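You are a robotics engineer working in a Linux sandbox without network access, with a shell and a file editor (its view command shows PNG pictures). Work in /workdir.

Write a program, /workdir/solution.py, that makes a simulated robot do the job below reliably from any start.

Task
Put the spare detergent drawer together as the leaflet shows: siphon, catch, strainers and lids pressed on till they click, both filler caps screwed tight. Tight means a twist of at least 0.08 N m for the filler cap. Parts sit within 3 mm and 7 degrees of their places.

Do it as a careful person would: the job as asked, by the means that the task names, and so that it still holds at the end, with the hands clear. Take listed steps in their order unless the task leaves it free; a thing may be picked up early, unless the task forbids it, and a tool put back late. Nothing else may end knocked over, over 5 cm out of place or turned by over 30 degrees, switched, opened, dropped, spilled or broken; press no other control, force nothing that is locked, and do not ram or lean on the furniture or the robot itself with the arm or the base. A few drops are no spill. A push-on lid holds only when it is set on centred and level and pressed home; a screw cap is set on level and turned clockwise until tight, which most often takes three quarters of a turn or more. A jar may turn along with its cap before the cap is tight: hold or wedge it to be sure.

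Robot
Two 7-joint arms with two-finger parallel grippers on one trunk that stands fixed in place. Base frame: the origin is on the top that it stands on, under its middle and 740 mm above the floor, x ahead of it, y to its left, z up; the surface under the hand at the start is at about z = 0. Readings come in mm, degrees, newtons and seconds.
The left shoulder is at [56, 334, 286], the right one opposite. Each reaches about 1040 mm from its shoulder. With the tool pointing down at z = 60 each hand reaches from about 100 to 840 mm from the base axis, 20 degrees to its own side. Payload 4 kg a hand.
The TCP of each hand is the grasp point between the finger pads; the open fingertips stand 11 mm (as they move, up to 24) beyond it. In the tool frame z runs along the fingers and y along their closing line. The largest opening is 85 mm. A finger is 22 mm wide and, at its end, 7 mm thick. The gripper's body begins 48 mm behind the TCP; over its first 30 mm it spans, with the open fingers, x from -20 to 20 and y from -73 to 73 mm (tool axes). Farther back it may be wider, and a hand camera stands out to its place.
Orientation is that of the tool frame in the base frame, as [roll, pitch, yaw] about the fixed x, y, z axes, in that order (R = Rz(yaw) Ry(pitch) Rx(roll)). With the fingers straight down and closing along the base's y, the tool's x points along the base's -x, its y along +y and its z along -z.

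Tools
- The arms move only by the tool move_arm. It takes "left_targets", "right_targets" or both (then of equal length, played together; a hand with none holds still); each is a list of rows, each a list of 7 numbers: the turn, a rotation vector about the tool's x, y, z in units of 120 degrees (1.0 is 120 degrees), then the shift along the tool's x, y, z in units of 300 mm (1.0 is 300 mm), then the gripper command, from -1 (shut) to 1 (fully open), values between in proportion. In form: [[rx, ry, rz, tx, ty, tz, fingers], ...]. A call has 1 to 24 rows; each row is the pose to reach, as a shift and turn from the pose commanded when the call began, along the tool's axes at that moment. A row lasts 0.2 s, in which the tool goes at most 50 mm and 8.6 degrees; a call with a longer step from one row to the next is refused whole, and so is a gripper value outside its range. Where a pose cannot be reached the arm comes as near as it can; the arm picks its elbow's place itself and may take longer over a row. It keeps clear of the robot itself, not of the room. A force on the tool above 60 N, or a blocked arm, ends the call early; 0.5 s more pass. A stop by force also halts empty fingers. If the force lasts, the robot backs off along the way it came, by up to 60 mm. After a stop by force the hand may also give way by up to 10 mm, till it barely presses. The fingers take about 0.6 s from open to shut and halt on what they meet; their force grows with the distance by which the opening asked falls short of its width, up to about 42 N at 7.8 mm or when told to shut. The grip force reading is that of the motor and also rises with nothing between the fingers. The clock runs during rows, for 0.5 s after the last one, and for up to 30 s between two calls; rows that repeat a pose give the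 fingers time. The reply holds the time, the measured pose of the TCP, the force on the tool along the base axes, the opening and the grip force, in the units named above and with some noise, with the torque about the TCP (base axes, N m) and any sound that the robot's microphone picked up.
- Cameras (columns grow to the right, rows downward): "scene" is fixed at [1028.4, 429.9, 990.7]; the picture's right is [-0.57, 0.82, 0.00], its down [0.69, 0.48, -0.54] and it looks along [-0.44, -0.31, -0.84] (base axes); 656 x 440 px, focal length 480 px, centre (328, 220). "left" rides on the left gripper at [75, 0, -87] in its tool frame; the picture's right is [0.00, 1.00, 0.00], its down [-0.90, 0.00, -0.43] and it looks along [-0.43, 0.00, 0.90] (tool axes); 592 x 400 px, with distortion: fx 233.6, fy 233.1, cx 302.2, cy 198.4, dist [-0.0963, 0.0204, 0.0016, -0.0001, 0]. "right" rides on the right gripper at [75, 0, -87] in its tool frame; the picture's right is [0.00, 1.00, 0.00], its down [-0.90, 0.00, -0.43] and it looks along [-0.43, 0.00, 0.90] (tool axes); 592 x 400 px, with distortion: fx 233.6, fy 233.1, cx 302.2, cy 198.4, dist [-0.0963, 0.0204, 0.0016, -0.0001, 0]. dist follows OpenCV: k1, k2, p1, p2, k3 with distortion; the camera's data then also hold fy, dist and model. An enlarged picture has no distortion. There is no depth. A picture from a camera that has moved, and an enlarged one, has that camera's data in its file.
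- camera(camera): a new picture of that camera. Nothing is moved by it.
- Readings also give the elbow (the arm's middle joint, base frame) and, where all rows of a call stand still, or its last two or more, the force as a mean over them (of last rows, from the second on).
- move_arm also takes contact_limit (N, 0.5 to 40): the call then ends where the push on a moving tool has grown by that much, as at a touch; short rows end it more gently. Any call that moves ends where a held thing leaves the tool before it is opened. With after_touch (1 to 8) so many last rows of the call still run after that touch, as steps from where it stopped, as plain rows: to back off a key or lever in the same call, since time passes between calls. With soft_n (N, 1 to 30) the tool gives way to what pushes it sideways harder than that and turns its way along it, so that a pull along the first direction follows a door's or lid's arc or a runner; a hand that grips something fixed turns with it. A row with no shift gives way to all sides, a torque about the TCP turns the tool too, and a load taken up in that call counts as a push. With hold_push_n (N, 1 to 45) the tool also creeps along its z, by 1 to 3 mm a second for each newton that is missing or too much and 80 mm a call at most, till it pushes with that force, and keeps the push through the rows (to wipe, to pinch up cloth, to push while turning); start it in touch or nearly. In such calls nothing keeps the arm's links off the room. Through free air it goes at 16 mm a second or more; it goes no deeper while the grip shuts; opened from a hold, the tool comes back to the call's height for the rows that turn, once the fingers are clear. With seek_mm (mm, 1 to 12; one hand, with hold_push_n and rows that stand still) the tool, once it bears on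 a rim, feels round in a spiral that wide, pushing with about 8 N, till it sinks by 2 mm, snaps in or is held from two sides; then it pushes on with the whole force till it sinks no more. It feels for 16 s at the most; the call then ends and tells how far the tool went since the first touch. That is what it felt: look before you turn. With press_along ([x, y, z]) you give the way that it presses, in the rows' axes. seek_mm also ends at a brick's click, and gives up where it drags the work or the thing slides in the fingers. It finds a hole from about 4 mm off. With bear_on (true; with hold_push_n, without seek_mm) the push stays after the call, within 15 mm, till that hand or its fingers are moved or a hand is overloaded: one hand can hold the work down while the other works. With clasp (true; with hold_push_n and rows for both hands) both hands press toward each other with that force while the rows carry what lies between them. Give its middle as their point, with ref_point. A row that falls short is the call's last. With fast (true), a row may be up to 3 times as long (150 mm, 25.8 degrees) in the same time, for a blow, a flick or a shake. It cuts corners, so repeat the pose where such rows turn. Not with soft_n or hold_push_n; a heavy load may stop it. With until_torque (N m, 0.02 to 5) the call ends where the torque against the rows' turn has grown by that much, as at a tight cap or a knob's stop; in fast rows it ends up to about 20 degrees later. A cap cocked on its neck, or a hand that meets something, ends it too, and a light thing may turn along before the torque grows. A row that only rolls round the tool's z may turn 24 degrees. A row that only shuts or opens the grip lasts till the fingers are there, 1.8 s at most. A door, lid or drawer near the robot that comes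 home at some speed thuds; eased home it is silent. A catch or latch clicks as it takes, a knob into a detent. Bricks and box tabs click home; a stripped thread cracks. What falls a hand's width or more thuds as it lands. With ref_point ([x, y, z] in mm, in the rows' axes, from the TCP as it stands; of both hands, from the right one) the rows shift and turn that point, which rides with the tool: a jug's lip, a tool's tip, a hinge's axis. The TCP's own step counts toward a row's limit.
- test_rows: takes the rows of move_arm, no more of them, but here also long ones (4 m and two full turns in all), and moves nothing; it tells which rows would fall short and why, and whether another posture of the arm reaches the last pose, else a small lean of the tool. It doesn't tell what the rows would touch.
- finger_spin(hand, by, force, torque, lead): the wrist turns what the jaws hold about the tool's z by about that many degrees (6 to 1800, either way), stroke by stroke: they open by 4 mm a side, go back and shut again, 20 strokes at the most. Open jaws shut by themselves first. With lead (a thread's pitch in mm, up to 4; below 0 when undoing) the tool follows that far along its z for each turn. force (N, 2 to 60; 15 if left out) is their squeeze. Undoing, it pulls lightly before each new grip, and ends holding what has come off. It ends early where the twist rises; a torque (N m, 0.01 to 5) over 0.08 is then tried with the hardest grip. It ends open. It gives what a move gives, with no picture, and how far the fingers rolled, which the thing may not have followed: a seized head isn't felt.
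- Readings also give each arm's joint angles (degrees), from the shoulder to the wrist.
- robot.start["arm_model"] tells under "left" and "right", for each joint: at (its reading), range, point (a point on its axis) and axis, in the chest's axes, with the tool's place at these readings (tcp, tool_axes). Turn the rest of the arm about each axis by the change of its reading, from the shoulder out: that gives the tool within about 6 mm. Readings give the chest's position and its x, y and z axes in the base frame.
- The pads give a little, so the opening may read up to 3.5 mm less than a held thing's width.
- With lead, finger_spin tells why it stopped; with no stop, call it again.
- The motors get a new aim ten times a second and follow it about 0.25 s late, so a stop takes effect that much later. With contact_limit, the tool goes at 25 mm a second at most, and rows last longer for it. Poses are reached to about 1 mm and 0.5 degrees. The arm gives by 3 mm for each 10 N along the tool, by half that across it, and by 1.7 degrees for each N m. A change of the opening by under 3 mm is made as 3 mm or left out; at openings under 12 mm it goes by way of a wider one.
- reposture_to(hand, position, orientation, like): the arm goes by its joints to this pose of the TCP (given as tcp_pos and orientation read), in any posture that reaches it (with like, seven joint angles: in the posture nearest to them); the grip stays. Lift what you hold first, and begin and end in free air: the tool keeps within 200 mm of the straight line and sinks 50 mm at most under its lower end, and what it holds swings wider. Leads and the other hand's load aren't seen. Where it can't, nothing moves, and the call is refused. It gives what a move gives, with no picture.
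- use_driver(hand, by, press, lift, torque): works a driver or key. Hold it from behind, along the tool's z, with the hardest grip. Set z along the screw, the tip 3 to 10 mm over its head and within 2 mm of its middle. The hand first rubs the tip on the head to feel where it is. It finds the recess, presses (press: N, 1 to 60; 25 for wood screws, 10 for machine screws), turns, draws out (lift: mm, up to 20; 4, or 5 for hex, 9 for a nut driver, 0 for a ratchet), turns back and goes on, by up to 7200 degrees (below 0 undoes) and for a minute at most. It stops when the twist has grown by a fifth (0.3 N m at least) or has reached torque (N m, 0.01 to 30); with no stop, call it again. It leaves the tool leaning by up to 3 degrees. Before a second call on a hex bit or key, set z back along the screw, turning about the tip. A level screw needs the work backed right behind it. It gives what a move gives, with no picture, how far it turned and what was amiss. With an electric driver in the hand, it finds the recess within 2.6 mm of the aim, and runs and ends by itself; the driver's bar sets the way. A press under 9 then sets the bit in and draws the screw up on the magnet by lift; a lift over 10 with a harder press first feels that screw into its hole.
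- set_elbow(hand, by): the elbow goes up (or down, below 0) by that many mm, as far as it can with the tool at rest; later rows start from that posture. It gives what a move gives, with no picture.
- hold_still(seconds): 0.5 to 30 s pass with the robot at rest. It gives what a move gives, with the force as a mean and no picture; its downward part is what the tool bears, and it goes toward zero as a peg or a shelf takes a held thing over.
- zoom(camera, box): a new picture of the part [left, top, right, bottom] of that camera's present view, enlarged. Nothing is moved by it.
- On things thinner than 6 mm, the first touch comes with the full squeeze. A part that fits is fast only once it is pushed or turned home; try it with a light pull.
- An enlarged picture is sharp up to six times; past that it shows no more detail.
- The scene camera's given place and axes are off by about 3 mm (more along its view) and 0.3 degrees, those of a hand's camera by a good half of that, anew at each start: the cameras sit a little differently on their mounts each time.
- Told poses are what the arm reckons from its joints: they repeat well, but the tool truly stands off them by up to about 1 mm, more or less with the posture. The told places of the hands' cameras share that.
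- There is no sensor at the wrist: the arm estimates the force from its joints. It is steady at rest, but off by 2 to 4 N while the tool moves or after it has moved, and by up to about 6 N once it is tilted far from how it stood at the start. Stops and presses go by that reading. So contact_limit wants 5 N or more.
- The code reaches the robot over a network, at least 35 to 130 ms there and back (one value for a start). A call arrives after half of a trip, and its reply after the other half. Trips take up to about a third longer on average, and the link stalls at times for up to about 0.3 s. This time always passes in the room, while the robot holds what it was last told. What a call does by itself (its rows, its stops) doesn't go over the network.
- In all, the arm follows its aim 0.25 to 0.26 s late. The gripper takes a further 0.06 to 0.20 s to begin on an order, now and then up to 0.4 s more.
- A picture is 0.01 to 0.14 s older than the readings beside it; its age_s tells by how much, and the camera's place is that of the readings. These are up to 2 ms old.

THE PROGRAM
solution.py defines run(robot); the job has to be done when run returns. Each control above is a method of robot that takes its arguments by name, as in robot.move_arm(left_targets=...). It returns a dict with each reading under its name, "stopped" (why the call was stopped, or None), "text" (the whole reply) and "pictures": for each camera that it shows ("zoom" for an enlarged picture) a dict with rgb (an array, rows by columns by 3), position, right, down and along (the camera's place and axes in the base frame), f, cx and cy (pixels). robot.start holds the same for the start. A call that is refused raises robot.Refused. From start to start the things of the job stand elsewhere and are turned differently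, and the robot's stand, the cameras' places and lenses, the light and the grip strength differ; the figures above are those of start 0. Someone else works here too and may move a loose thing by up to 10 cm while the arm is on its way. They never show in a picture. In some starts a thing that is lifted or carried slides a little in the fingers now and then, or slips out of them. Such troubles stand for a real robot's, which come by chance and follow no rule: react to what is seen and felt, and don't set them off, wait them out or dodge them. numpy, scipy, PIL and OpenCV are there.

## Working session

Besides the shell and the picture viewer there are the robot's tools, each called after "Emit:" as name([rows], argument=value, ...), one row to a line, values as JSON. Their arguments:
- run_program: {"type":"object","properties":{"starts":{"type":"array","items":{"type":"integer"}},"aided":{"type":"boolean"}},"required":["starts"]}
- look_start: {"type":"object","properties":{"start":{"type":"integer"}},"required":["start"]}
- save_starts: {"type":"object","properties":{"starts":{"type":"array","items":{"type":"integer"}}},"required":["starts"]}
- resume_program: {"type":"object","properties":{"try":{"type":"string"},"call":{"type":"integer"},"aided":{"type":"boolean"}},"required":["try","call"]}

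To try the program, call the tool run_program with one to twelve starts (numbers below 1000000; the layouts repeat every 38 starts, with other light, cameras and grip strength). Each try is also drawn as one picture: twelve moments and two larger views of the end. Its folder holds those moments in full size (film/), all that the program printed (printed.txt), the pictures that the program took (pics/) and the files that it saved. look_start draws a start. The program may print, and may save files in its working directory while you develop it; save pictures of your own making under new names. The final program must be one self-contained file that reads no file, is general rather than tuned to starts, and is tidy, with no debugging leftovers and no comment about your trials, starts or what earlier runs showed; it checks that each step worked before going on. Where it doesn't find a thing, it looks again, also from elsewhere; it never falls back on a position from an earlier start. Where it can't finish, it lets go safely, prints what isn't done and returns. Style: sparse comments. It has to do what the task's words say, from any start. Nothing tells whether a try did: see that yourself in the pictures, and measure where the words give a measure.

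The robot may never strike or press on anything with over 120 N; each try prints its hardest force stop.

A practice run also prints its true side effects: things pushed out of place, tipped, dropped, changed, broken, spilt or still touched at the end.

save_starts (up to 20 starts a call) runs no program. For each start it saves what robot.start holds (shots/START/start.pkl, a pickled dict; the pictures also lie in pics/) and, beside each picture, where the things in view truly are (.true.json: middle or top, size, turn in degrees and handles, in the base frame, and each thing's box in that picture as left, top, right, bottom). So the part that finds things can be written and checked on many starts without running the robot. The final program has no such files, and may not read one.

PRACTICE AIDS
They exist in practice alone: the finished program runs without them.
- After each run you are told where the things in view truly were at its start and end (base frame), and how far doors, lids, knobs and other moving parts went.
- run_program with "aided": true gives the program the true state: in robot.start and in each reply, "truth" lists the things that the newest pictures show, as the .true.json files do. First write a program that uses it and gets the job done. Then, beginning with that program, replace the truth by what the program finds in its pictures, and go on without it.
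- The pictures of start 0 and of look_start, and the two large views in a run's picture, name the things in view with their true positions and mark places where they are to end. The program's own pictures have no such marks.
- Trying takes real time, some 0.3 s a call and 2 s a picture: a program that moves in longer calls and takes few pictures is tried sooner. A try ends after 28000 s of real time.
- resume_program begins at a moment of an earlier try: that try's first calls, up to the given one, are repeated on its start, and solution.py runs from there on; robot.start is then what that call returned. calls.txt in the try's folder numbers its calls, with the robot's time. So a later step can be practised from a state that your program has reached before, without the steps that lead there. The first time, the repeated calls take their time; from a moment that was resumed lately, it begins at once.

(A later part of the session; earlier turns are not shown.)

```bash
cd /workdir; d=$(ls -d runs/* | tail -1); cat $d/printed.txt; ls $d/pics/*.png;  python3 mont.py v/a.png 3 1 $(ls $d/pics/*.png | tail -9)
```

```text
{'name': 'detergent drawer tray', 'centre': [325.0, 0.0, 23.0], 'size': [170.0, 216.0, 45.0], 'yaw': -90.0, 'tilt': 0, 'foot_top_z': [0.0, 45.0]}
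{'name': 'powder flap', 'centre': [567.0, 311.0, 32.0], 'size': [54.0, 22.0, 64.0], 'yaw': -133.0, 'tilt': 0, 'foot_top_z': [0.0, 64.0]}
{'name': 'drawer front', 'centre': [430.0, -283.0, 37.0], 'size': [180.0, 40.0, 74.0], 'yaw': 69.0, 'tilt': 0, 'foot_top_z': [0.0, 74.0]}
{'name': 'detergent tank', 'centre': [340.0, 144.0, 30.0], 'size': [50.0, 192.0, 60.0], 'yaw': -93.0, 'tilt': 0, 'foot_top_z': [0.0, 60.0]}
{'name': 'softener tank', 'centre': [370.0, -137.0, 30.0], 'size': [50.0, 140.0, 60.0], 'yaw': 100.0, 'tilt': 0, 'foot_top_z': [0.0, 60.0]}
{'name': 'siphon cap', 'centre': [240.0, -363.0, 11.0], 'size': [22.0, 22.0, 60.0], 'yaw': 154.0, 'tilt': 90, 'foot_top_z': [0.0, 22.0]}
{'name': 'release catch', 'centre': [266.0, 350.0, 9.0], 'size': [26.0, 18.0, 32.0], 'yaw': 96.0, 'tilt': 90, 'foot_top_z': [0.0, 18.0]}
{'name': 'strainer', 'centre': [481.0, 51.0, 9.0], 'size': [18.0, 18.0, 48.0], 'yaw': 169.0, 'tilt': 90, 'foot_top_z': [0.0, 18.0]}
{'name': 'detergent tank lid', 'centre': [252.0, 229.0, 11.0], 'size': [50.0, 192.0, 22.0], 'yaw': 92.0, 'tilt': 0, 'foot_top_z': [0.0, 23.0]}
{'name': 'filler cap', 'centre': [407.0, 264.0, 8.0], 'size': [34.0, 34.0, 16.0], 'yaw': 31.0, 'tilt': 0, 'foot_top_z': [0.0, 16.0]}
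{'name': 'strainer', 'centre': [495.0, -122.0, 9.0], 'size': [18.0, 18.0, 48.0], 'yaw': -53.0, 'tilt': 90, 'foot_top_z': [0.0, 18.0]}
{'name': 'softener tank lid', 'centre': [202.0, -255.0, 11.0], 'size': [50.0, 140.0, 22.0], 'yaw': -75.0, 'tilt': 0, 'foot_top_z': [0.0, 23.0]}
{'name': 'filler cap', 'centre': [226.0, -451.0, 8.0], 'size': [34.0, 34.0, 16.0], 'yaw': -166.0, 'tilt': 0, 'foot_top_z': [0.0, 16.0]}
{'name': 'catch block', 'centre': [428.0, 330.0, 9.0], 'size': [40.0, 40.0, 18.0], 'yaw': -90.0, 'tilt': 0, 'foot_top_z': [0.0, 18.0]}
{'name': 'leaflet', 'centre': [636.0, -38.0, 133.0], 'size': [420.0, 193.0, 265.0], 'yaw': -91.0, 'tilt': 0, 'foot_top_z': [0.0, 265.0]}
{'name': 'dish brush', 'centre': [648.0, 530.0, 20.0], 'size': [250.0, 50.0, 39.0], 'yaw': -82.0, 'tilt': 0, 'foot_top_z': [0.0, 39.0], 'handles': [[638.0, 594.0, 13.0]]}
go left [400 350 300] err [-0.3  0.  -0.1] [-0.1 -0.1 -0.1] None [117.8, -48.6, 68.1, 103.6, 44.5, 96.5, 127.5]
time: 1.3
left_tcp_pos: [399.7, 350.0, 299.9]
left_orientation: [-179.9, 0.1, 179.9]
left_force: [1.1, -1.4, -0.9]
left_moment: [0.32, 0.1, 0.03]
left_opening: 85.3
left_finger_force: 0.0
left_joint angles: [117.8, -48.6, 68.1, 103.6, 44.5, 96.5, 127.5]
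left_elbow: [213.9, 601.1, 569.2]
right_tcp_pos: [443.3, -121.1, 300.3]
right_orientation: [-179.9, 0.0, 179.9]
right_force: [-0.2, 0.4, 0.1]
right_moment: [-0.05, -0.04, 0.01]
right_opening: 85.3
right_finger_force: 0.1
right_joint angles: [2.1, 22.7, -38.9, 84.7, 14.4, 77.7, 137.9]
right_elbow: [219.2, -331.0, 674.9]
left joints allow a turn about the tool's z of: [60.0, -360.0]
chest position: [0.2, -0.0, 285.9]
chest axes: [[1.0, 0.0001, 0.0], [-0.0001, 1.0, 0.0], [0.0, 0.0, 1.0]]
['stopped', 'text', 'time', 'left_tcp_pos', 'left_orientation', 'left_force', 'left_moment', 'left_opening', 'left_finger_force', 'left_joint angles', 'left_elbow', 'right_tcp_pos', 'right_orientation', 'right_force', 'right_moment', 'right_opening', 'right_finger_force', 'right_joint angles', 'right_elbow', "left joints allow a turn about the tool's z of", 'chest position', 'chest axes', 'truth', 'pictures'] [] 0.796644926071167
{'stopped': None, 'text': 'right hand would fall short: row 2 (row 2: joint 4 at its end (1 is at the shoulder); short by 1225.0 mm and 0.0 degrees; no clear posture reaches the last pose from here)', 'right hand would fall short': 'row 2 (row 2: joint 4 at its end (1 is at the shoulder); short by 1225.0 mm and 0.0 degrees; no clear posture reaches the last pose from here)', 'truth': [{'name': 'detergent drawer tray', 'centre': [325.0, 0.0, 23.0], 'size': [170.0, 216.0, 45.0], 'yaw': -90.0, 'tilt': 0, 'foot_top_z': [0.0, 45.0]}, {'name': 'powder flap', 'centre': [567.0, 311.0, 32.0], 'size': [54.0, 22.0, 64.0], 'yaw': -133.0, 'tilt': 0, 'foot_top_z': [0.0, 64.0]}, {'name': 'drawer front', 'centre': [430.0, -283.0, 37.0], 'size': [180.0, 40.0, 74.0], 'yaw': 69.0, 'tilt': 0, 'foot_top_z': [0.0, 74.0]}, {'name': 'detergent tank', 'centre': [340.0, 144.0, 30.0], 'size':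 [50.0, 192.0, 60.0], 'yaw': -93.0, 'tilt': 0, 'foot_top_z': [0.0, 60.0]}, {'name': 'softener tank', 'centre': [370.0, -137.0, 30.0], 'size': [50.0, 140.0, 60.0], 'yaw': 100.0, 'tilt': 0, 'foot_top_z': [0.0, 60.0]}, {'name': 'siphon cap', 'centre': [240.0, -363.0, 11.0], 'size': [22.0, 22.0, 60.0], 'yaw': 154.0, 'tilt': 90, 'foot_top_z': [0.0, 22.0]}, {'name': 'release catch', 'centre': [266.0, 350.0, 9.0], 'size': [26.0, 18.0, 32.0], 'yaw': 96.0, 'tilt': 90, 'foot_top_z': [0.0, 18.0]}, {'name': 'strainer', 'centre': [481.0, 51.0, 9.0], 'size': [18.0, 18.0, 48.0], 'yaw': 169.0, 'tilt': 90, 'foot_top_z': [0.0, 18.0]}, {'name': 'detergent tank lid', 'centre': [252.0, 229.0, 11.0], 'size': [50.0, 192.0, 22.0], 'yaw': 92.0, 'tilt': 0, 'foot_top_z': [0.0, 23.0]}, {'name': 'filler cap', 'centre': [407.0, 264.0, 8.0], 'size': [34.0, 34.0, 16.0], 'yaw': 31.0, 'tilt': 0, 'foot_top_z': [0.0, 16.0]}, {'name': 'strainer', 'centre': [495.0, -122.0, 9.0], 'size': [18.0, 18.0, 48.0], 'yaw': -53.0, 'tilt': 90, 'foot_top_z': [0.0, 18.0]}, {'name': 'softener tank lid', 'centre': [202.0, -255.0, 11.0], 'size': [50.0, 140.0, 22.0], 'yaw': -75.0, 'tilt': 0, 'foot_top_z': [0.0, 23.0]}, {'name': 'filler cap', 'centre': [226.0, -451.0, 8.0], 'size': [34.0, 34.0, 16.0], 'yaw': -166.0, 'tilt': 0, 'foot_top_z': [0.0, 16.0]}, {'name': 'catch block', 'centre': [428.0, 330.0, 9.0], 'size': [40.0, 40.0, 18.0], 'yaw': -90.0, 'tilt': 0, 'foot_top_z': [0.0, 18.0]}, {'name': 'leaflet', 'centre': [636.0, -38.0, 133.0], 'size': [420.0, 193.0, 265.0], 'yaw': -91.0, 'tilt': 0, 'foot_top_z': [0.0, 265.0]}, {'name': 'dish brush', 'centre': [648.0, 530.0, 20.0], 'size': [250.0, 50.0, 39.0], 'yaw': -82.0, 'tilt': 0, 'foot_top_z': [0.0, 39.0], 'handles': [[638.0, 594.0, 13.0]]}], 'pictures': {}}
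go right [377.2   0.  187.7] err [-0.   0.2 -0. ] [-0.3   0.    0.04] None [19.5, 36.6, -37.9, 87.0, 16.0, 69.1, 120.9]
5.044284343719482
taken dict_keys(['stopped', 'text', 'taken', 'truth', 'pictures'])
runs/004_start22/pics/000_left.png
runs/004_start22/pics/000_right.png
runs/004_start22/pics/000_scene.png
runs/004_start22/pics/004_zoom.png
runs/004_start22/pics/005_zoom.png
runs/004_start22/pics/006_zoom.png
runs/004_start22/pics/007_zoom.png
runs/004_start22/pics/008_zoom.png
runs/004_start22/pics/009_zoom.png
runs/004_start22/pics/010_right.png
```

View /workdir/v/a.png

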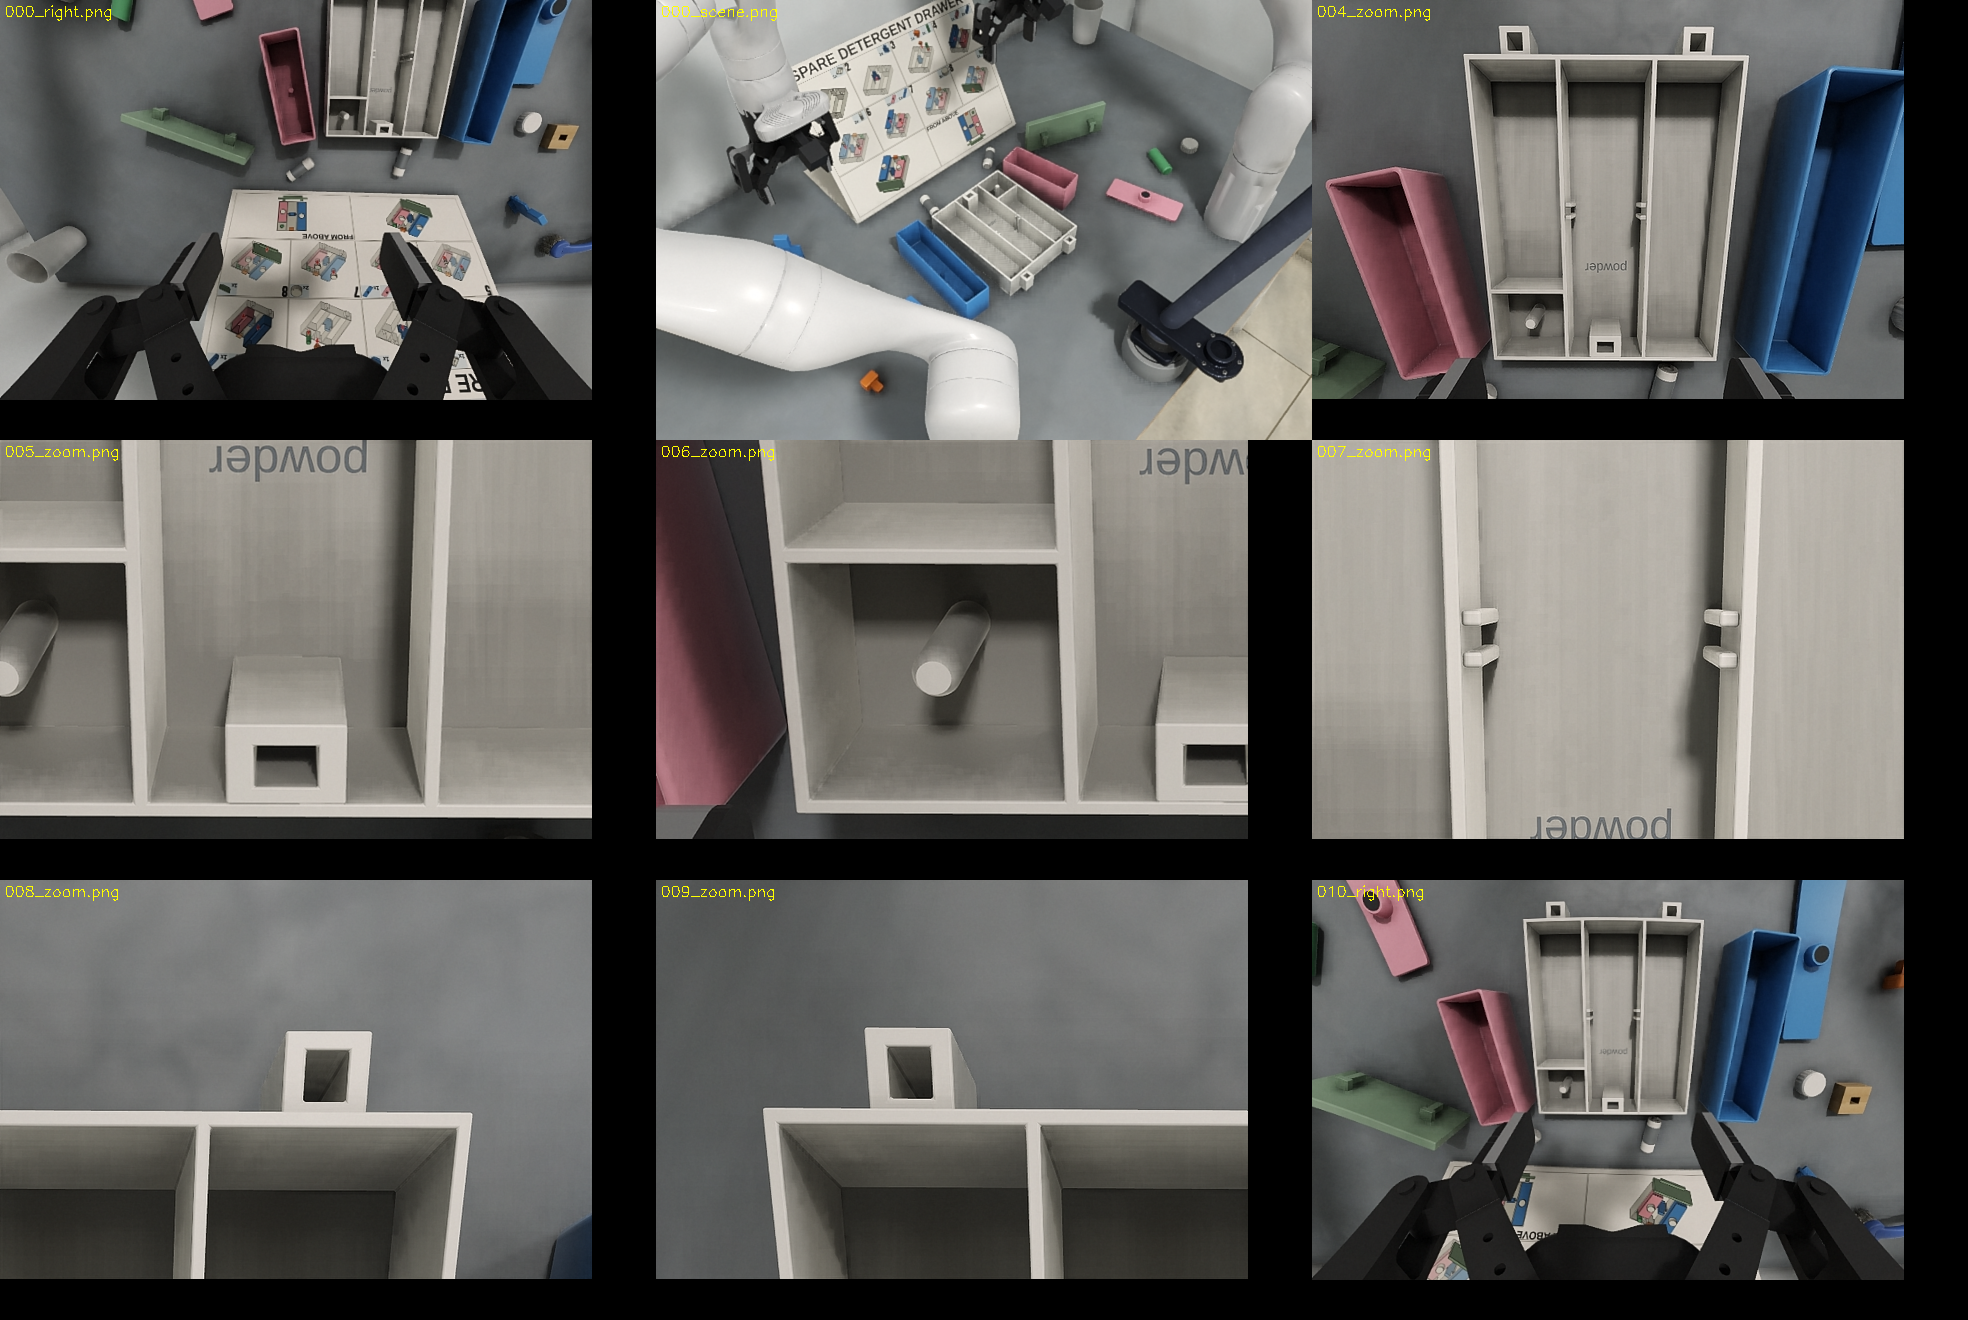

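```bash
cd /workdir; cat > dev/e1.py <<'E'
def run(robot):
    b=B(robot)
    def views(h,c,size,vs,d=210):
        for az,el in vs:
            R,p=b.camlook(h,c,d,az,el,-8)
            b.go(h,R,p); b.zoomat(h,c,size)
    b.go('right',DOWN,[350,-350,300])
    views('left',[567,311,32],90,[(-10,70),(-43,30),(47,30)])
    views('left',[266,350,9],50,[(6,85),(6,35),(60,40)])
    views('left',[428,330,9],60,[(0,85)])
    views('left',[407,264,8],50,[(0,35)])
    views('left',[252,229,11],150,[(0,85),(60,40)],260)
    views('left',[340,144,30],160,[(0,85),(0,60)],260)
    b.zoomat('left',[340,144,20],60)
    views('left',[481,51,9],60,[(-11,80),(-11,50)],260)
    b.go('left',DOWN,[400,350,300])
    views('right',[430,-283,37],150,[(-21,85),(-21,35),(-70,40)],260)
    views('right',[370,-137,30],120,[(10,85),(10,60)],260)
    b.zoomat('right',[370,-137,20],60)
    views('right',[240,-363,11],70,[(-26,85),(-26,35)],230)
    views('right',[202,-255,11],120,[(15,85)],260)
    views('right',[495,-122,9],60,[(-53,50)],260)
E
cat dev/base0.py dev/e1.py > solution.py
```

```text
(no output)
```

Emit:
run_program(starts=[22])

```text
start 22: the program ran to its end; ended at 54 s after 50 calls; force stops 0; side effects: none; picture: runs/005_start22/film.png
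truly, at the start (base frame, mm): detergent drawer tray middle [325.0, 0.0, 23.0], turned -90.0 degrees; powder flap middle [567.0, 311.0, 32.0], turned -133.0 degrees; drawer front middle [430.0, -283.0, 37.0], turned 69.0 degrees; detergent tank middle [340.0, 144.0, 30.0], turned -93.0 degrees; softener tank middle [370.0, -137.0, 30.0], turned 100.0 degrees; siphon cap middle [240.0, -363.0, 11.0], turned 154.0 degrees; release catch middle [266.0, 350.0, 9.0], turned 96.0 degrees; strainer middle [481.0, 51.0, 9.0], turned 169.0 degrees; detergent tank lid middle [252.0, 229.0, 11.0], turned 92.0 degrees; filler cap middle [407.0, 264.0, 8.0], turned 31.0 degrees; strainer middle [495.0, -122.0, 9.0], turned -53.0 degrees; softener tank lid middle [202.0, -255.0, 11.0], turned -75.0 degrees; filler cap middle [226.0, -451.0, 8.0], turned -166.0 degrees; catch block middle [428.0, 330.0, 9.0], turned -90.0 degrees; leaflet middle [636.0, -38.0, 133.0], turned -91.0 degrees; dish brush middle [648.0, 530.0, 20.0], turned -82.0 degrees
truly, at the end (base frame, mm): detergent drawer tray middle [325.0, 0.0, 23.0], turned -90.0 degrees; powder flap middle [567.0, 311.0, 32.0], turned -133.0 degrees; drawer front middle [430.0, -283.0, 37.0], turned 69.0 degrees; detergent tank middle [340.0, 144.0, 30.0], turned -93.0 degrees; softener tank middle [370.0, -137.0, 30.0], turned 100.0 degrees; siphon cap middle [240.0, -363.0, 11.0], turned 154.0 degrees; release catch middle [266.0, 350.0, 9.0], turned 96.0 degrees; strainer middle [481.0, 51.0, 9.0], turned 169.0 degrees; detergent tank lid middle [252.0, 229.0, 11.0], turned 92.0 degrees; filler cap middle [407.0, 264.0, 8.0], turned 31.0 degrees; strainer middle [495.0, -122.0, 9.0], turned -53.0 degrees; softener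 tank lid middle [202.0, -255.0, 11.0], turned -75.0 degrees; filler cap middle [226.0, -451.0, 8.0], turned -166.0 degrees; leaflet middle [636.0, -38.0, 133.0], turned -91.0 degrees; catch block middle [428.0, 330.0, 9.0], turned -90.0 degrees; dish brush middle [648.0, 530.0, 20.0], turned -82.0 degrees
 err [0.  1.3 0.5] [-0.59  0.04 -0.27] None [123.4, -78.4, 71.3, 129.1, 56.4, 97.8, 97.0]
go left [206.8 343.8 106.1] err [69.3  8.   8. ] [-3.48 36.44 -0.09] None [121.7, -71.7, 64.2, 144.6, 59.6, 89.5, 84.0]
go left [240.6 305.9 110.9] err [35.3 45.7  3. ] [-17.75  27.17 -52.32] None [122.0, -72.8, 63.0, 144.9, 59.6, 90.6, 82.6]
go left [464.1 330.  117. ] err [ 0.3 -0.9  0.5] [0.1  0.1  0.08] None [137.7, -76.3, 83.6, 99.2, 64.5, 100.5, 120.4]
go left [347.4 264.  105.1] err [39.5 23.6  3.8] [-0.04 17.2  -0.35] None [134.8, -63.9, 79.0, 145.2, 86.5, 78.7, 76.2]
go left [283.7 229.  168.8] err [ 0.9 -0.6  0.9] [ 0.2  -0.2   0.06] None [143.3, -61.5, 74.4, 125.1, 45.7, 85.4, 89.8]
go left [207.4 151.8 145. ] err [30.1 27.7  9.2] [ -8.95  15.46 -21.15] None [175.5, -31.5, 95.7, 134.8, 46.6, 66.7, 31.7]
go left [371.7 144.  187.8] err [ 0.5  0.7 -0.1] [-0.29  0.3   0.17] None [157.9, -62.8, 82.7, 103.8, 49.2, 91.1, 96.2]
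go left [302.1 144.  186.5] err [-0.7 -0.1  0.3] [ 0.  -0.6  0.1] None [159.1, -43.5, 75.4, 131.8, 58.3, 74.0, 67.2]
go left [498.5  47.6 169. ] err [-8.6  5.6 -0.1] [-0.28 -0.96  1.01] None [175.2, -69.4, 87.9, 79.4, 64.1, 98.2, 113.3]
go left [417.6  63.3 156.5] err [0.4 0.4 0.1] [-0.08 -0.39 -0.1 ] None [171.2, -56.6, 88.4, 122.3, 83.3, 78.7, 75.8]
go left [400 350 300] err [1.6 0.  0.7] [-0.3  0.3 -0.1] None [121.4, -53.8, 64.1, 102.9, 47.6, 102.1, 122.5]
go right [ 459.6 -294.4  194.8] err [ 0.2 -0.4  1.1] [ 0.09 -0.03 -0.02] None [-30.7, 37.5, -52.3, 92.4, 21.8, 74.3, 133.2]
go right [ 336.2 -247.   162.8] err [12.3 -4.5  3. ] [1.79 4.67 0.1 ] None [5.7, 9.7, -44.2, 144.8, 70.9, 39.6, 48.9]
go right [ 399.5 -199.2  171. ] err [-0.1  0.8 -0.2] [-0.1  -0.31  0.06] None [20.6, 31.7, -35.4, 109.5, 46.4, 73.6, 29.3]
go right [ 401.3 -131.5  187.8] err [ 0.5 -0.   1. ] [ 0.19  0.03 -0.04] None [-11.1, 45.5, -67.9, 93.6, 33.4, 79.0, 127.1]
go right [ 332.6 -143.6  186.5] err [-0.8 -0.6 -0.7] [ 0.03 -0.2  -0.3 ] None [-21.2, 20.7, -76.1, 126.4, 41.5, 46.3, 108.7]
go right [ 270.9 -378.1  139. ] err [1.  0.2 0.6] [0.22 0.23 0.28] None [-69.8, 35.8, -76.4, 128.7, 32.8, 58.9, 125.7]
go right [ 171.7 -329.7  119.6] err [ 71.  -34.2  14.6] [15.18 31.76  0.22] None [-84.6, 19.1, -89.3, 145.0, 34.7, 38.0, 121.8]
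go right [ 232.7 -246.8  168.8] err [0.  0.8 0.2] [-0.35 -0.2  -0.01] None [-39.4, 30.1, -85.0, 129.9, 27.1, 62.0, 131.1]
go right [456.2 -70.5 156.5] err [ 0.8 -0.  -0.6] [-0.11  0.15 -0.28] None [25.5, 39.2, -35.2, 93.0, 45.8, 70.1, 48.3]
```

```bash
cd /workdir; d=$(ls -d runs/* | tail -1);  python3 mont.py v/a.png 3 1 $(ls $d/pics/*zoom.png | head -12); python3 mont.py v/b.png 3 1 $(ls $d/pics/*zoom.png | tail -n +13)
```

```text
(no output)
```

View /workdir/v/a.png

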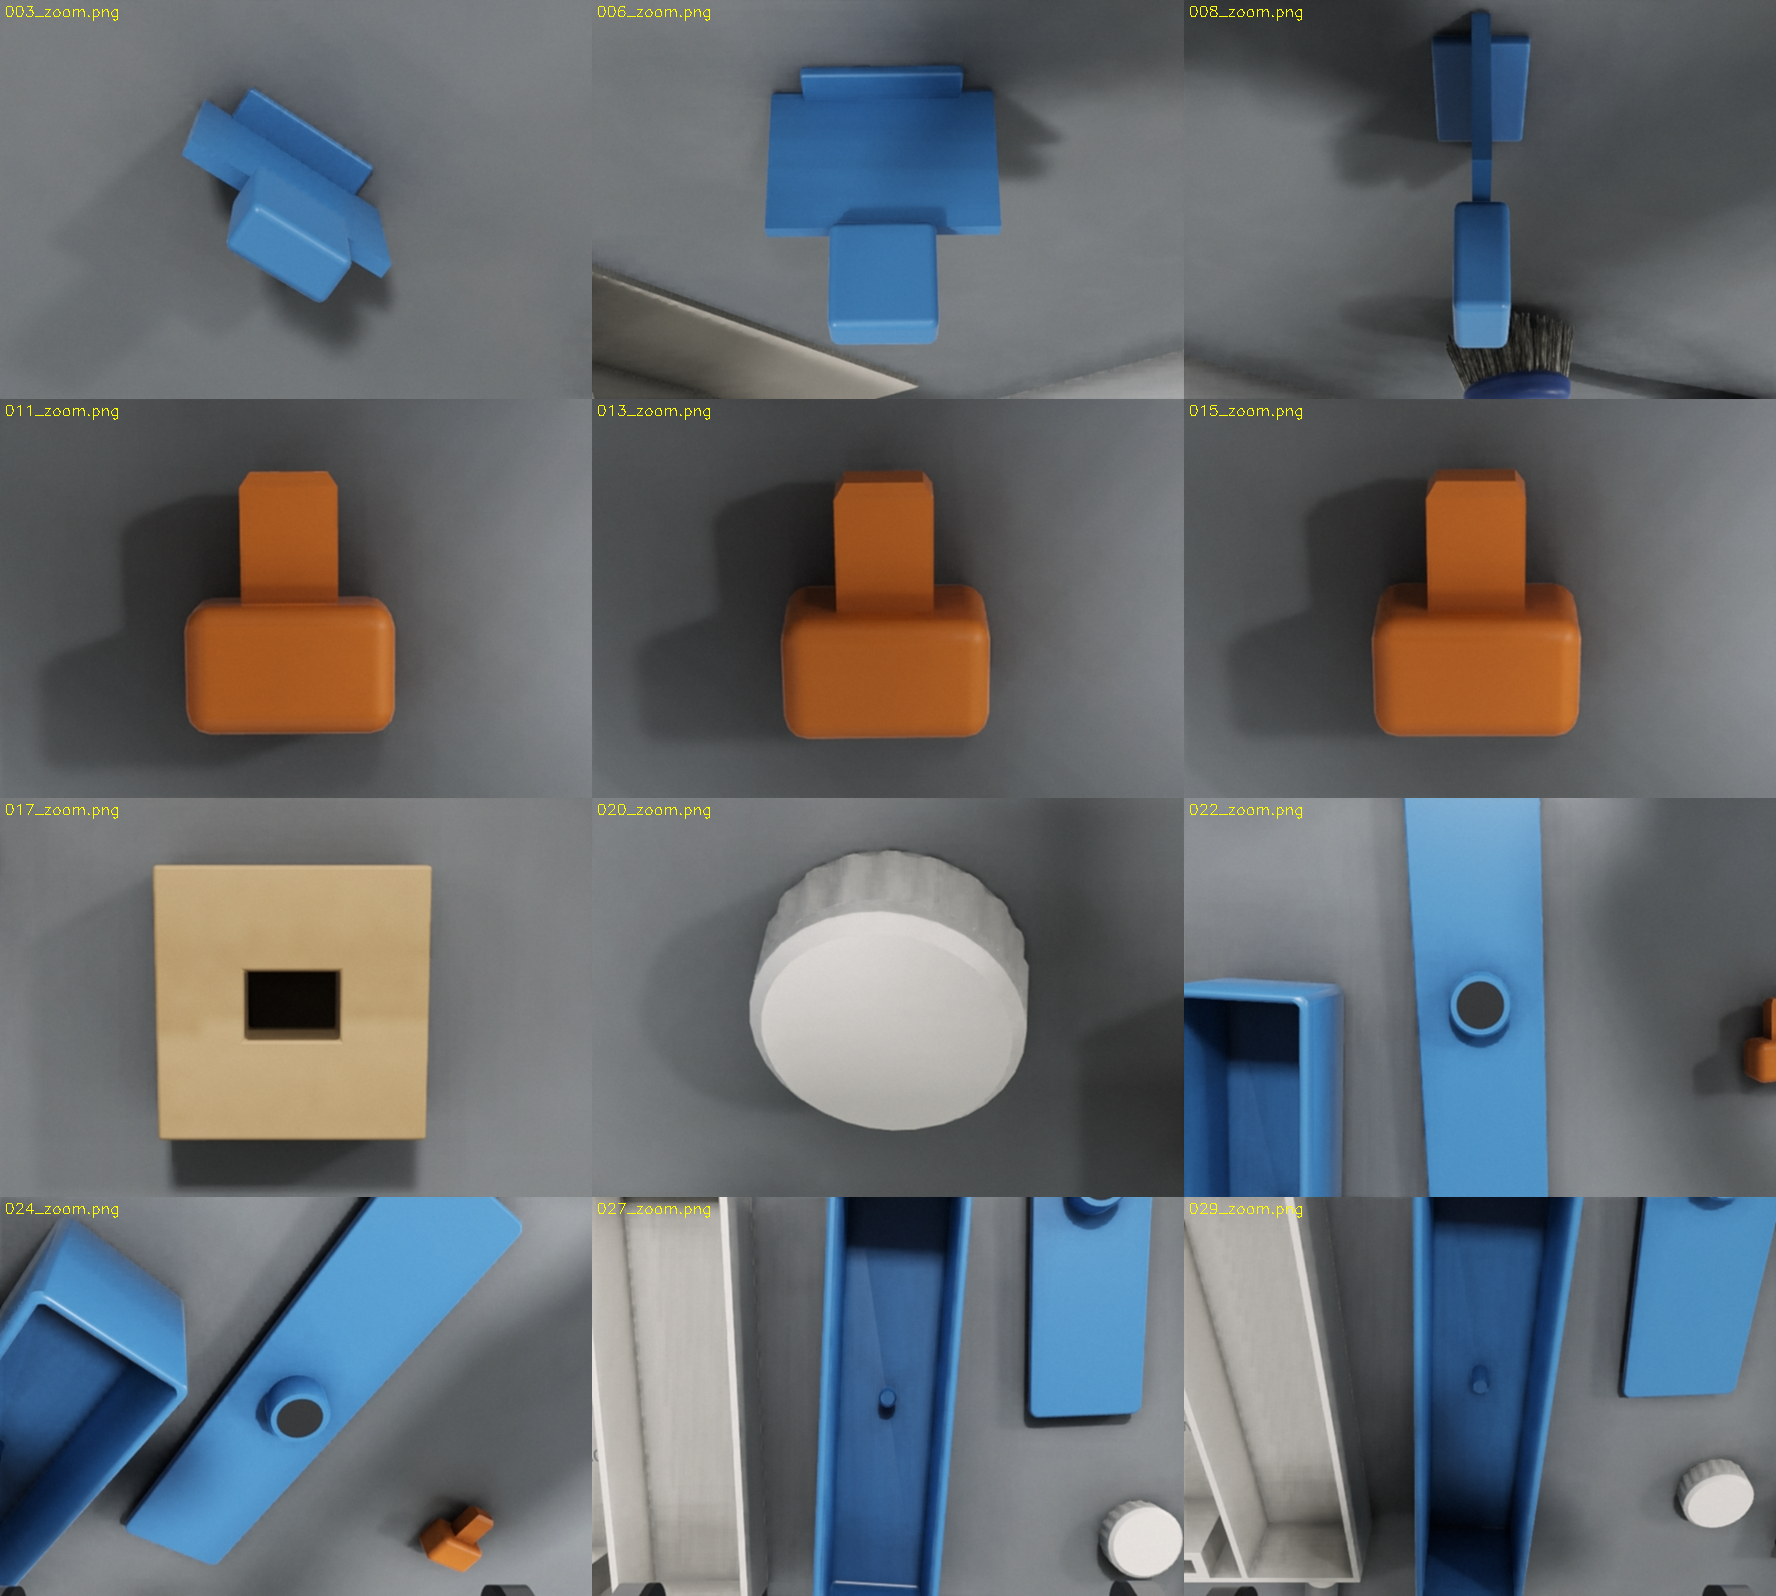

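View /workdir/v/b.png

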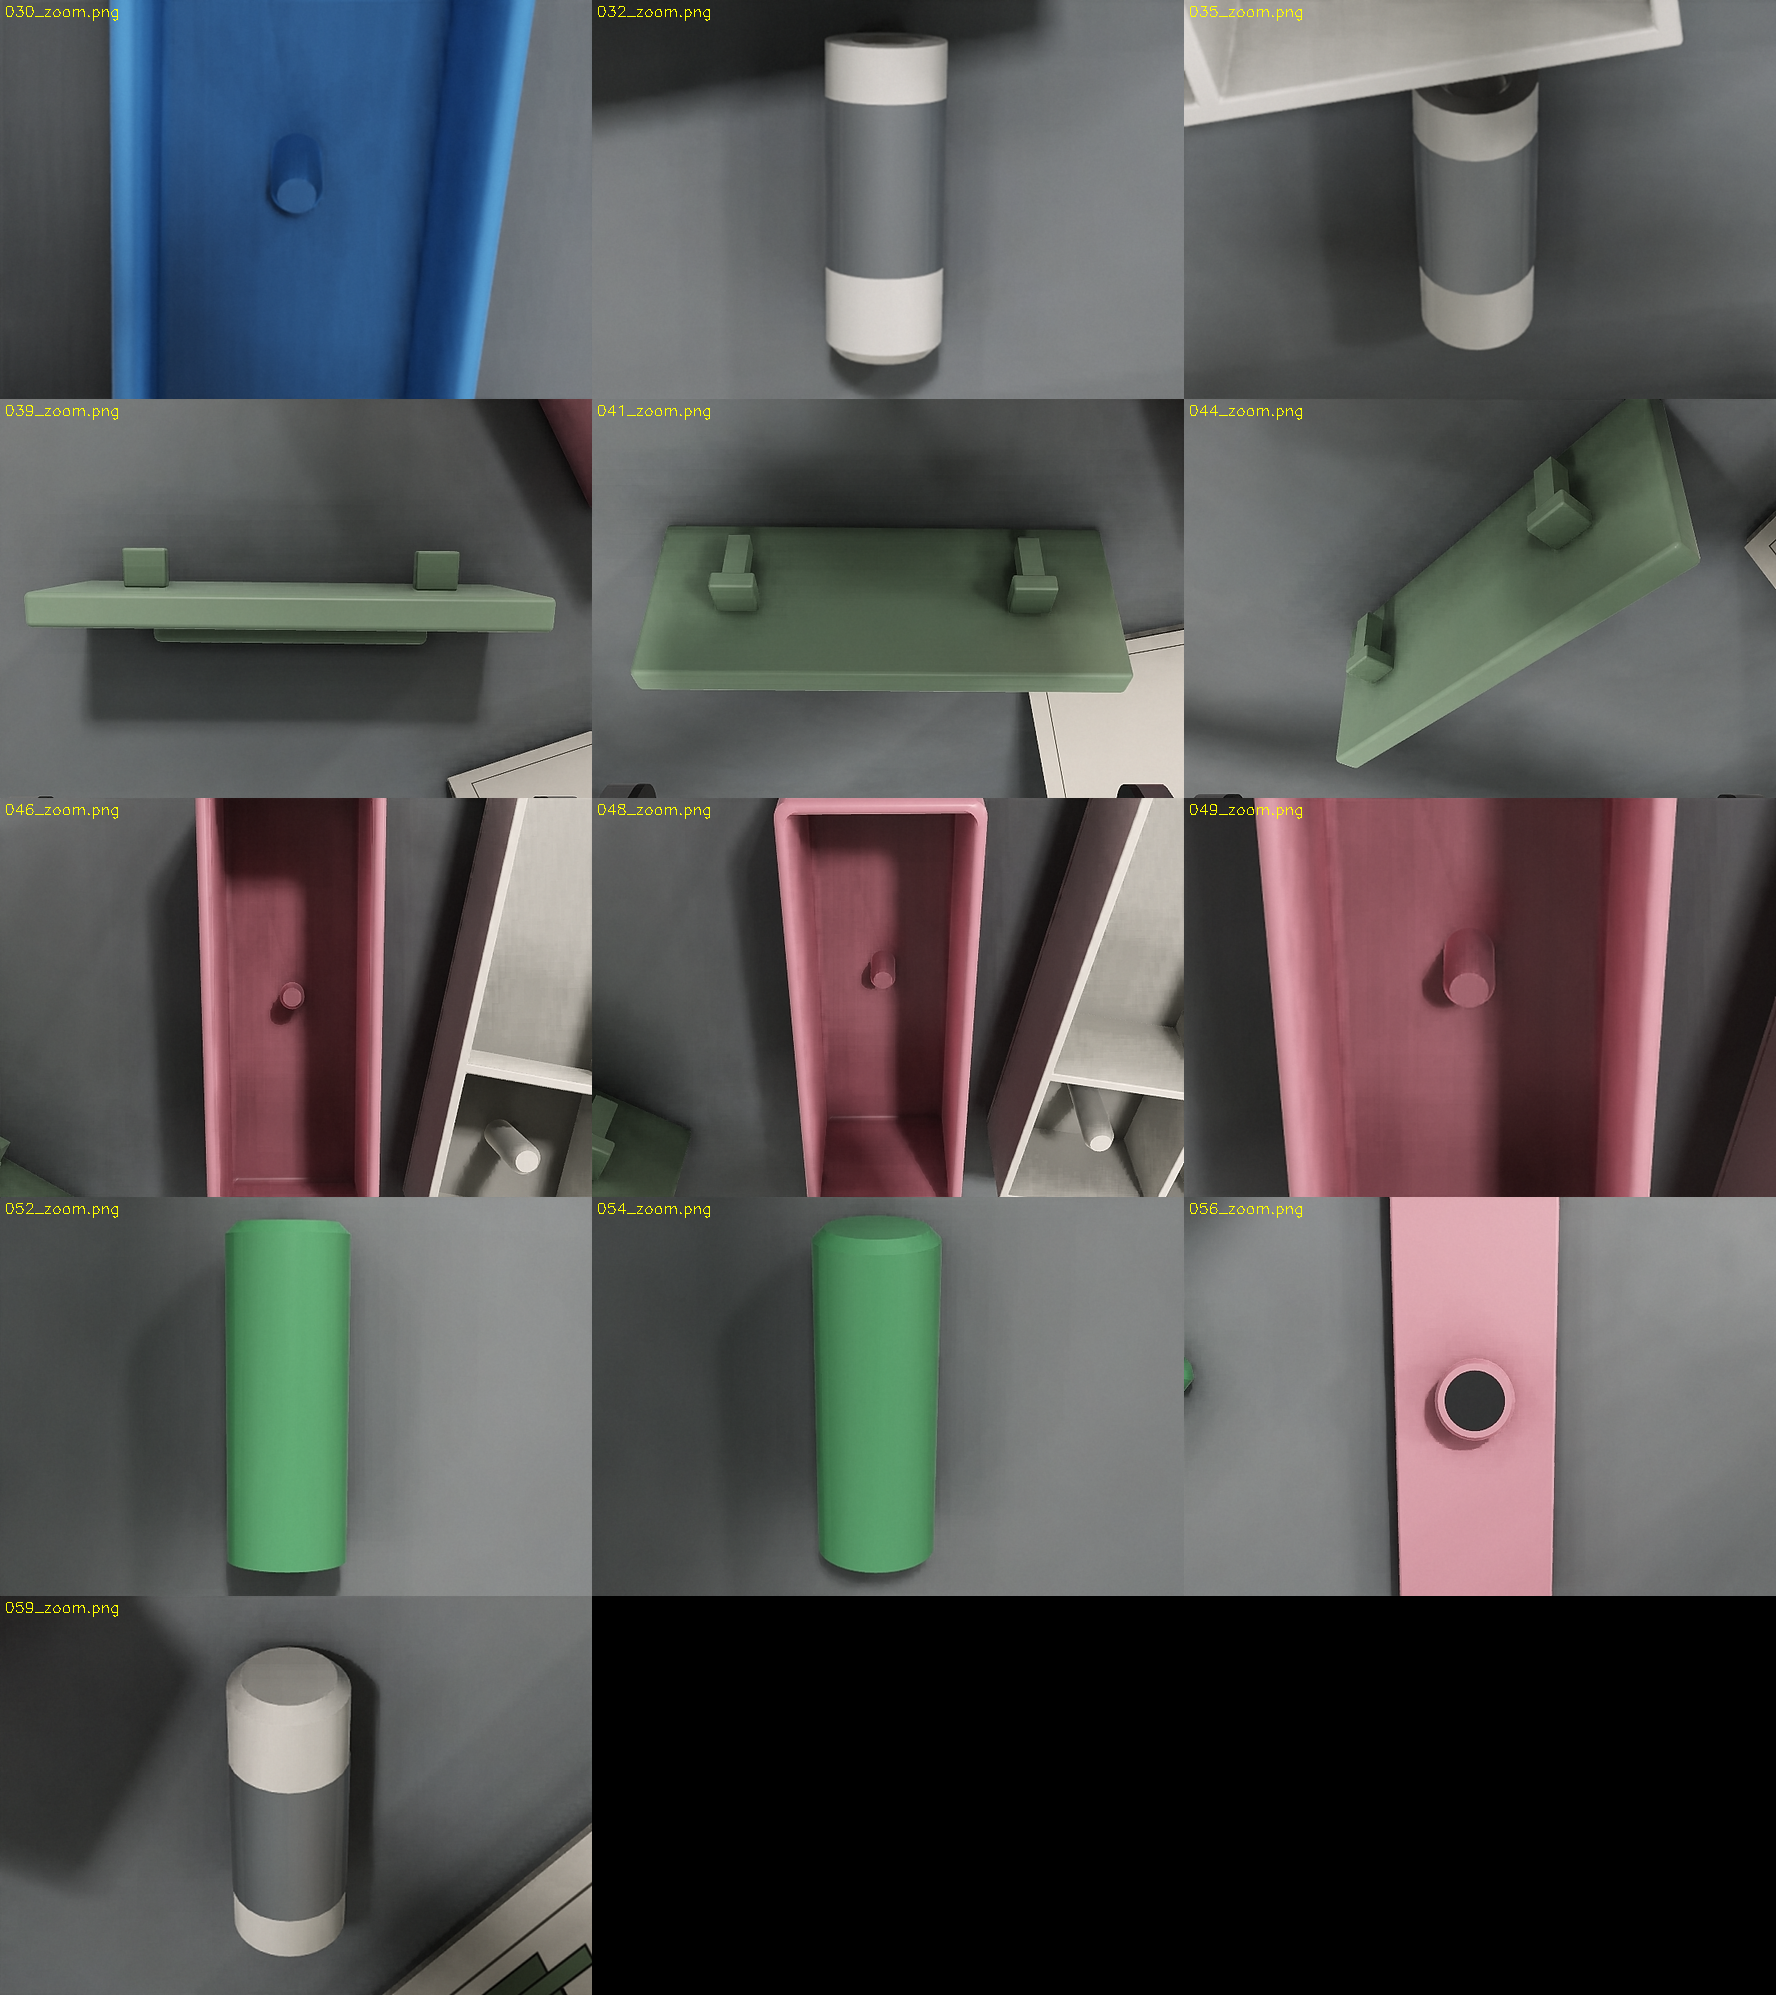

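```bash
cd /workdir
cat > ortho.py <<'E'
import json,cv2,numpy as np
def load(path):
    d=json.load(open(path[:-4]+'.json')); d['rgb']=cv2.imread(path)[:,:,::-1].copy(); return d
def proj(d,P):
    q=(P-np.array(d['position']))@np.array([d['right'],d['down'],d['along']]).T
    return np.stack([d['cx']+d['f']*q[...,0]/q[...,2],d['cy']+d['f']*q[...,1]/q[...,2]],-1)
def back(d,u,v,z):
    r=np.array(d['right'])*(u-d['cx'])/d['f']+np.array(d['down'])*(v-d['cy'])/d['f']+np.array(d['along'])
    return np.array(d['position'])+r*(z-d['position'][2])/r[2]
def tri(obs):
    A=np.zeros((3,3));b=np.zeros(3)
    for d,u,v in obs:
        r=np.array(d['right'])*(u-d['cx'])/d['f']+np.array(d['down'])*(v-d['cy'])/d['f']+np.array(d['along']); r/=np.linalg.norm(r)
        M=np.eye(3)-np.outer(r,r);A+=M;b+=M@d['position']
    return np.linalg.solve(A,b)
E
python3 - <<'E'
from ortho import *
np.set_printoptions(precision=2,suppress=True)
L=lambda r,n:load(f'runs/{r}_start22/pics/{n:03d}_zoom.png')
d=L('004',4)
def show(d,pts,z,o=(0,0)):
    for p in pts: print(p,back(d,p[0]-o[0],p[1]-o[1],z))
print('tray');show(d,[(1464,54),(1749,56),(1716,360),(1494,359)],45,(1312,0))
d=L('004',5);print('catch sock');show(d,[(226,724),(347,725),(346,802),(227,802),(254,744),(319,745),(318,787),(255,787),(135,802),(147,802),(425,803),(437,803),(300,816),(100,549),(100,562)],45,(0,440))
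d=L('004',6);print('siph');show(d,[(789,562),(1057,563),(1066,800),(807,799),(796,812)],45,(656,440)); show(d,[(933,678),(916,678),(950,678)],35,(656,440));show(d,[(966,622),(944,622),(990,622)],3,(656,440));show(d,[(849,564),(1040,726),(861,725)],3,(656,440))
d=L('004',7);print('ribs');show(d,[(1463,612),(1463,626),(1463,652),(1463,666),(1482,660),(1720,660),(1738,660),(1448,660),(1460,660),(1742,660),(1756,660)],41,(1312,440))
d=L('004',8);print('fs');
for z in (30,35,40,45): show(d,[(286,1031),(372,1032),(305,1049),(349,1049),(346,1102),(303,1102)],z,(0,880))
d=L('004',9);print('fs');
for z in (30,45): show(d,[(865,1028),(951,1028),(888,1046),(932,1046),(933,1099),(890,1099)],z,(656,880))
E
python3 -c "
import cv2
from mont import mont
mont([cv2.imread('runs/005_start22/pics/%03d_zoom.png'%n) for n in (6,8,41,44)],2,'v/a.png',1.6)"
```

```text
tray
(1464, 54) [232.68 -84.95  45.  ]
(1749, 56) [233.47  83.96  45.  ]
(1716, 360) [431.13  82.99  45.  ]
(1494, 359) [430.87 -85.62  45.  ]
catch sock
(226, 724) [411.83 -12.83  45.  ]
(347, 725) [411.98  10.72  45.  ]
(346, 802) [428.37  10.75  45.  ]
(227, 802) [428.44 -12.85  45.  ]
(254, 744) [416.02  -7.41  45.  ]
(319, 745) [416.19   5.31  45.  ]
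(318, 787) [425.15   5.18  45.  ]
(255, 787) [425.18  -7.27  45.  ]
(135, 802) [428.49 -31.09  45.  ]
(147, 802) [428.48 -28.71  45.  ]
(425, 803) [428.54  26.42  45.  ]
(437, 803) [428.54  28.8   45.  ]
(300, 816) [431.44   1.64  45.  ]
(100, 549) [376.78 -35.92  45.  ]
(100, 562) [379.29 -36.03  45.  ]
siph
(789, 562) [379.11 -82.08  45.  ]
(1057, 563) [379.19 -31.24  45.  ]
(1066, 800) [428.35 -31.18  45.  ]
(807, 799) [428.27 -83.15  45.  ]
(796, 812) [431.14 -85.63  45.  ]
(933, 678) [406.04 -58.6   35.  ]
(916, 678) [406.05 -62.05  35.  ]
(950, 678) [406.03 -55.15  35.  ]
(966, 622) [404.17 -57.86   3.  ]
(944, 622) [404.18 -62.83   3.  ]
(990, 622) [404.16 -52.44   3.  ]
(849, 564) [390.68 -83.2    3.  ]
(1040, 726) [429.37 -42.13   3.  ]
(861, 725) [429.23 -83.58   3.  ]
ribs
(1463, 612) [317.32 -28.09  41.  ]
(1463, 626) [319.99 -28.18  41.  ]
(1463, 652) [324.98 -28.35  41.  ]
(1463, 666) [327.69 -28.44  41.  ]
(1482, 660) [326.52 -24.6   41.  ]
(1720, 660) [326.42  23.    41.  ]
(1738, 660) [326.41  26.59  41.  ]
(1448, 660) [326.53 -31.4   41.  ]
(1460, 660) [326.53 -29.    41.  ]
(1742, 660) [326.41  27.39  41.  ]
(1756, 660) [326.4   30.19  41.  ]
fs
(286, 1031) [213.01  47.08  30.  ]
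(372, 1032) [213.17  65.63  30.  ]
(305, 1049) [216.28  51.41  30.  ]
(349, 1049) [216.26  60.93  30.  ]
(346, 1102) [226.06  61.11  30.  ]
(303, 1102) [226.07  51.68  30.  ]
(286, 1031) [215.02  46.17  35.  ]
(372, 1032) [215.17  64.35  35.  ]
(305, 1049) [218.22  50.41  35.  ]
(349, 1049) [218.2   59.75  35.  ]
(346, 1102) [227.81  59.92  35.  ]
(303, 1102) [227.82  50.67  35.  ]
(286, 1031) [217.03  45.25  40.  ]
(372, 1032) [217.17  63.07  40.  ]
(305, 1049) [220.16  49.41  40.  ]
(349, 1049) [220.15  58.56  40.  ]
(346, 1102) [229.56  58.73  40.  ]
(303, 1102) [229.57  49.67  40.  ]
(286, 1031) [219.03  44.34  45.  ]
(372, 1032) [219.18  61.8   45.  ]
(305, 1049) [222.1   48.42  45.  ]
(349, 1049) [222.09  57.38  45.  ]
(346, 1102) [231.31  57.55  45.  ]
(303, 1102) [231.32  48.67  45.  ]
fs
(865, 1028) [212.73 -66.8   30.  ]
(951, 1028) [212.7  -48.29  30.  ]
(888, 1046) [215.98 -62.11  30.  ]
(932, 1046) [215.97 -52.6   30.  ]
(933, 1099) [225.74 -53.06  30.  ]
(890, 1099) [225.75 -62.48  30.  ]
(865, 1028) [218.76 -62.84  45.  ]
(951, 1028) [218.74 -45.42  45.  ]
(888, 1046) [221.82 -58.43  45.  ]
(932, 1046) [221.81 -49.48  45.  ]
(933, 1099) [231.01 -49.92  45.  ]
(890, 1099) [231.02 -58.78  45.  ]
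```

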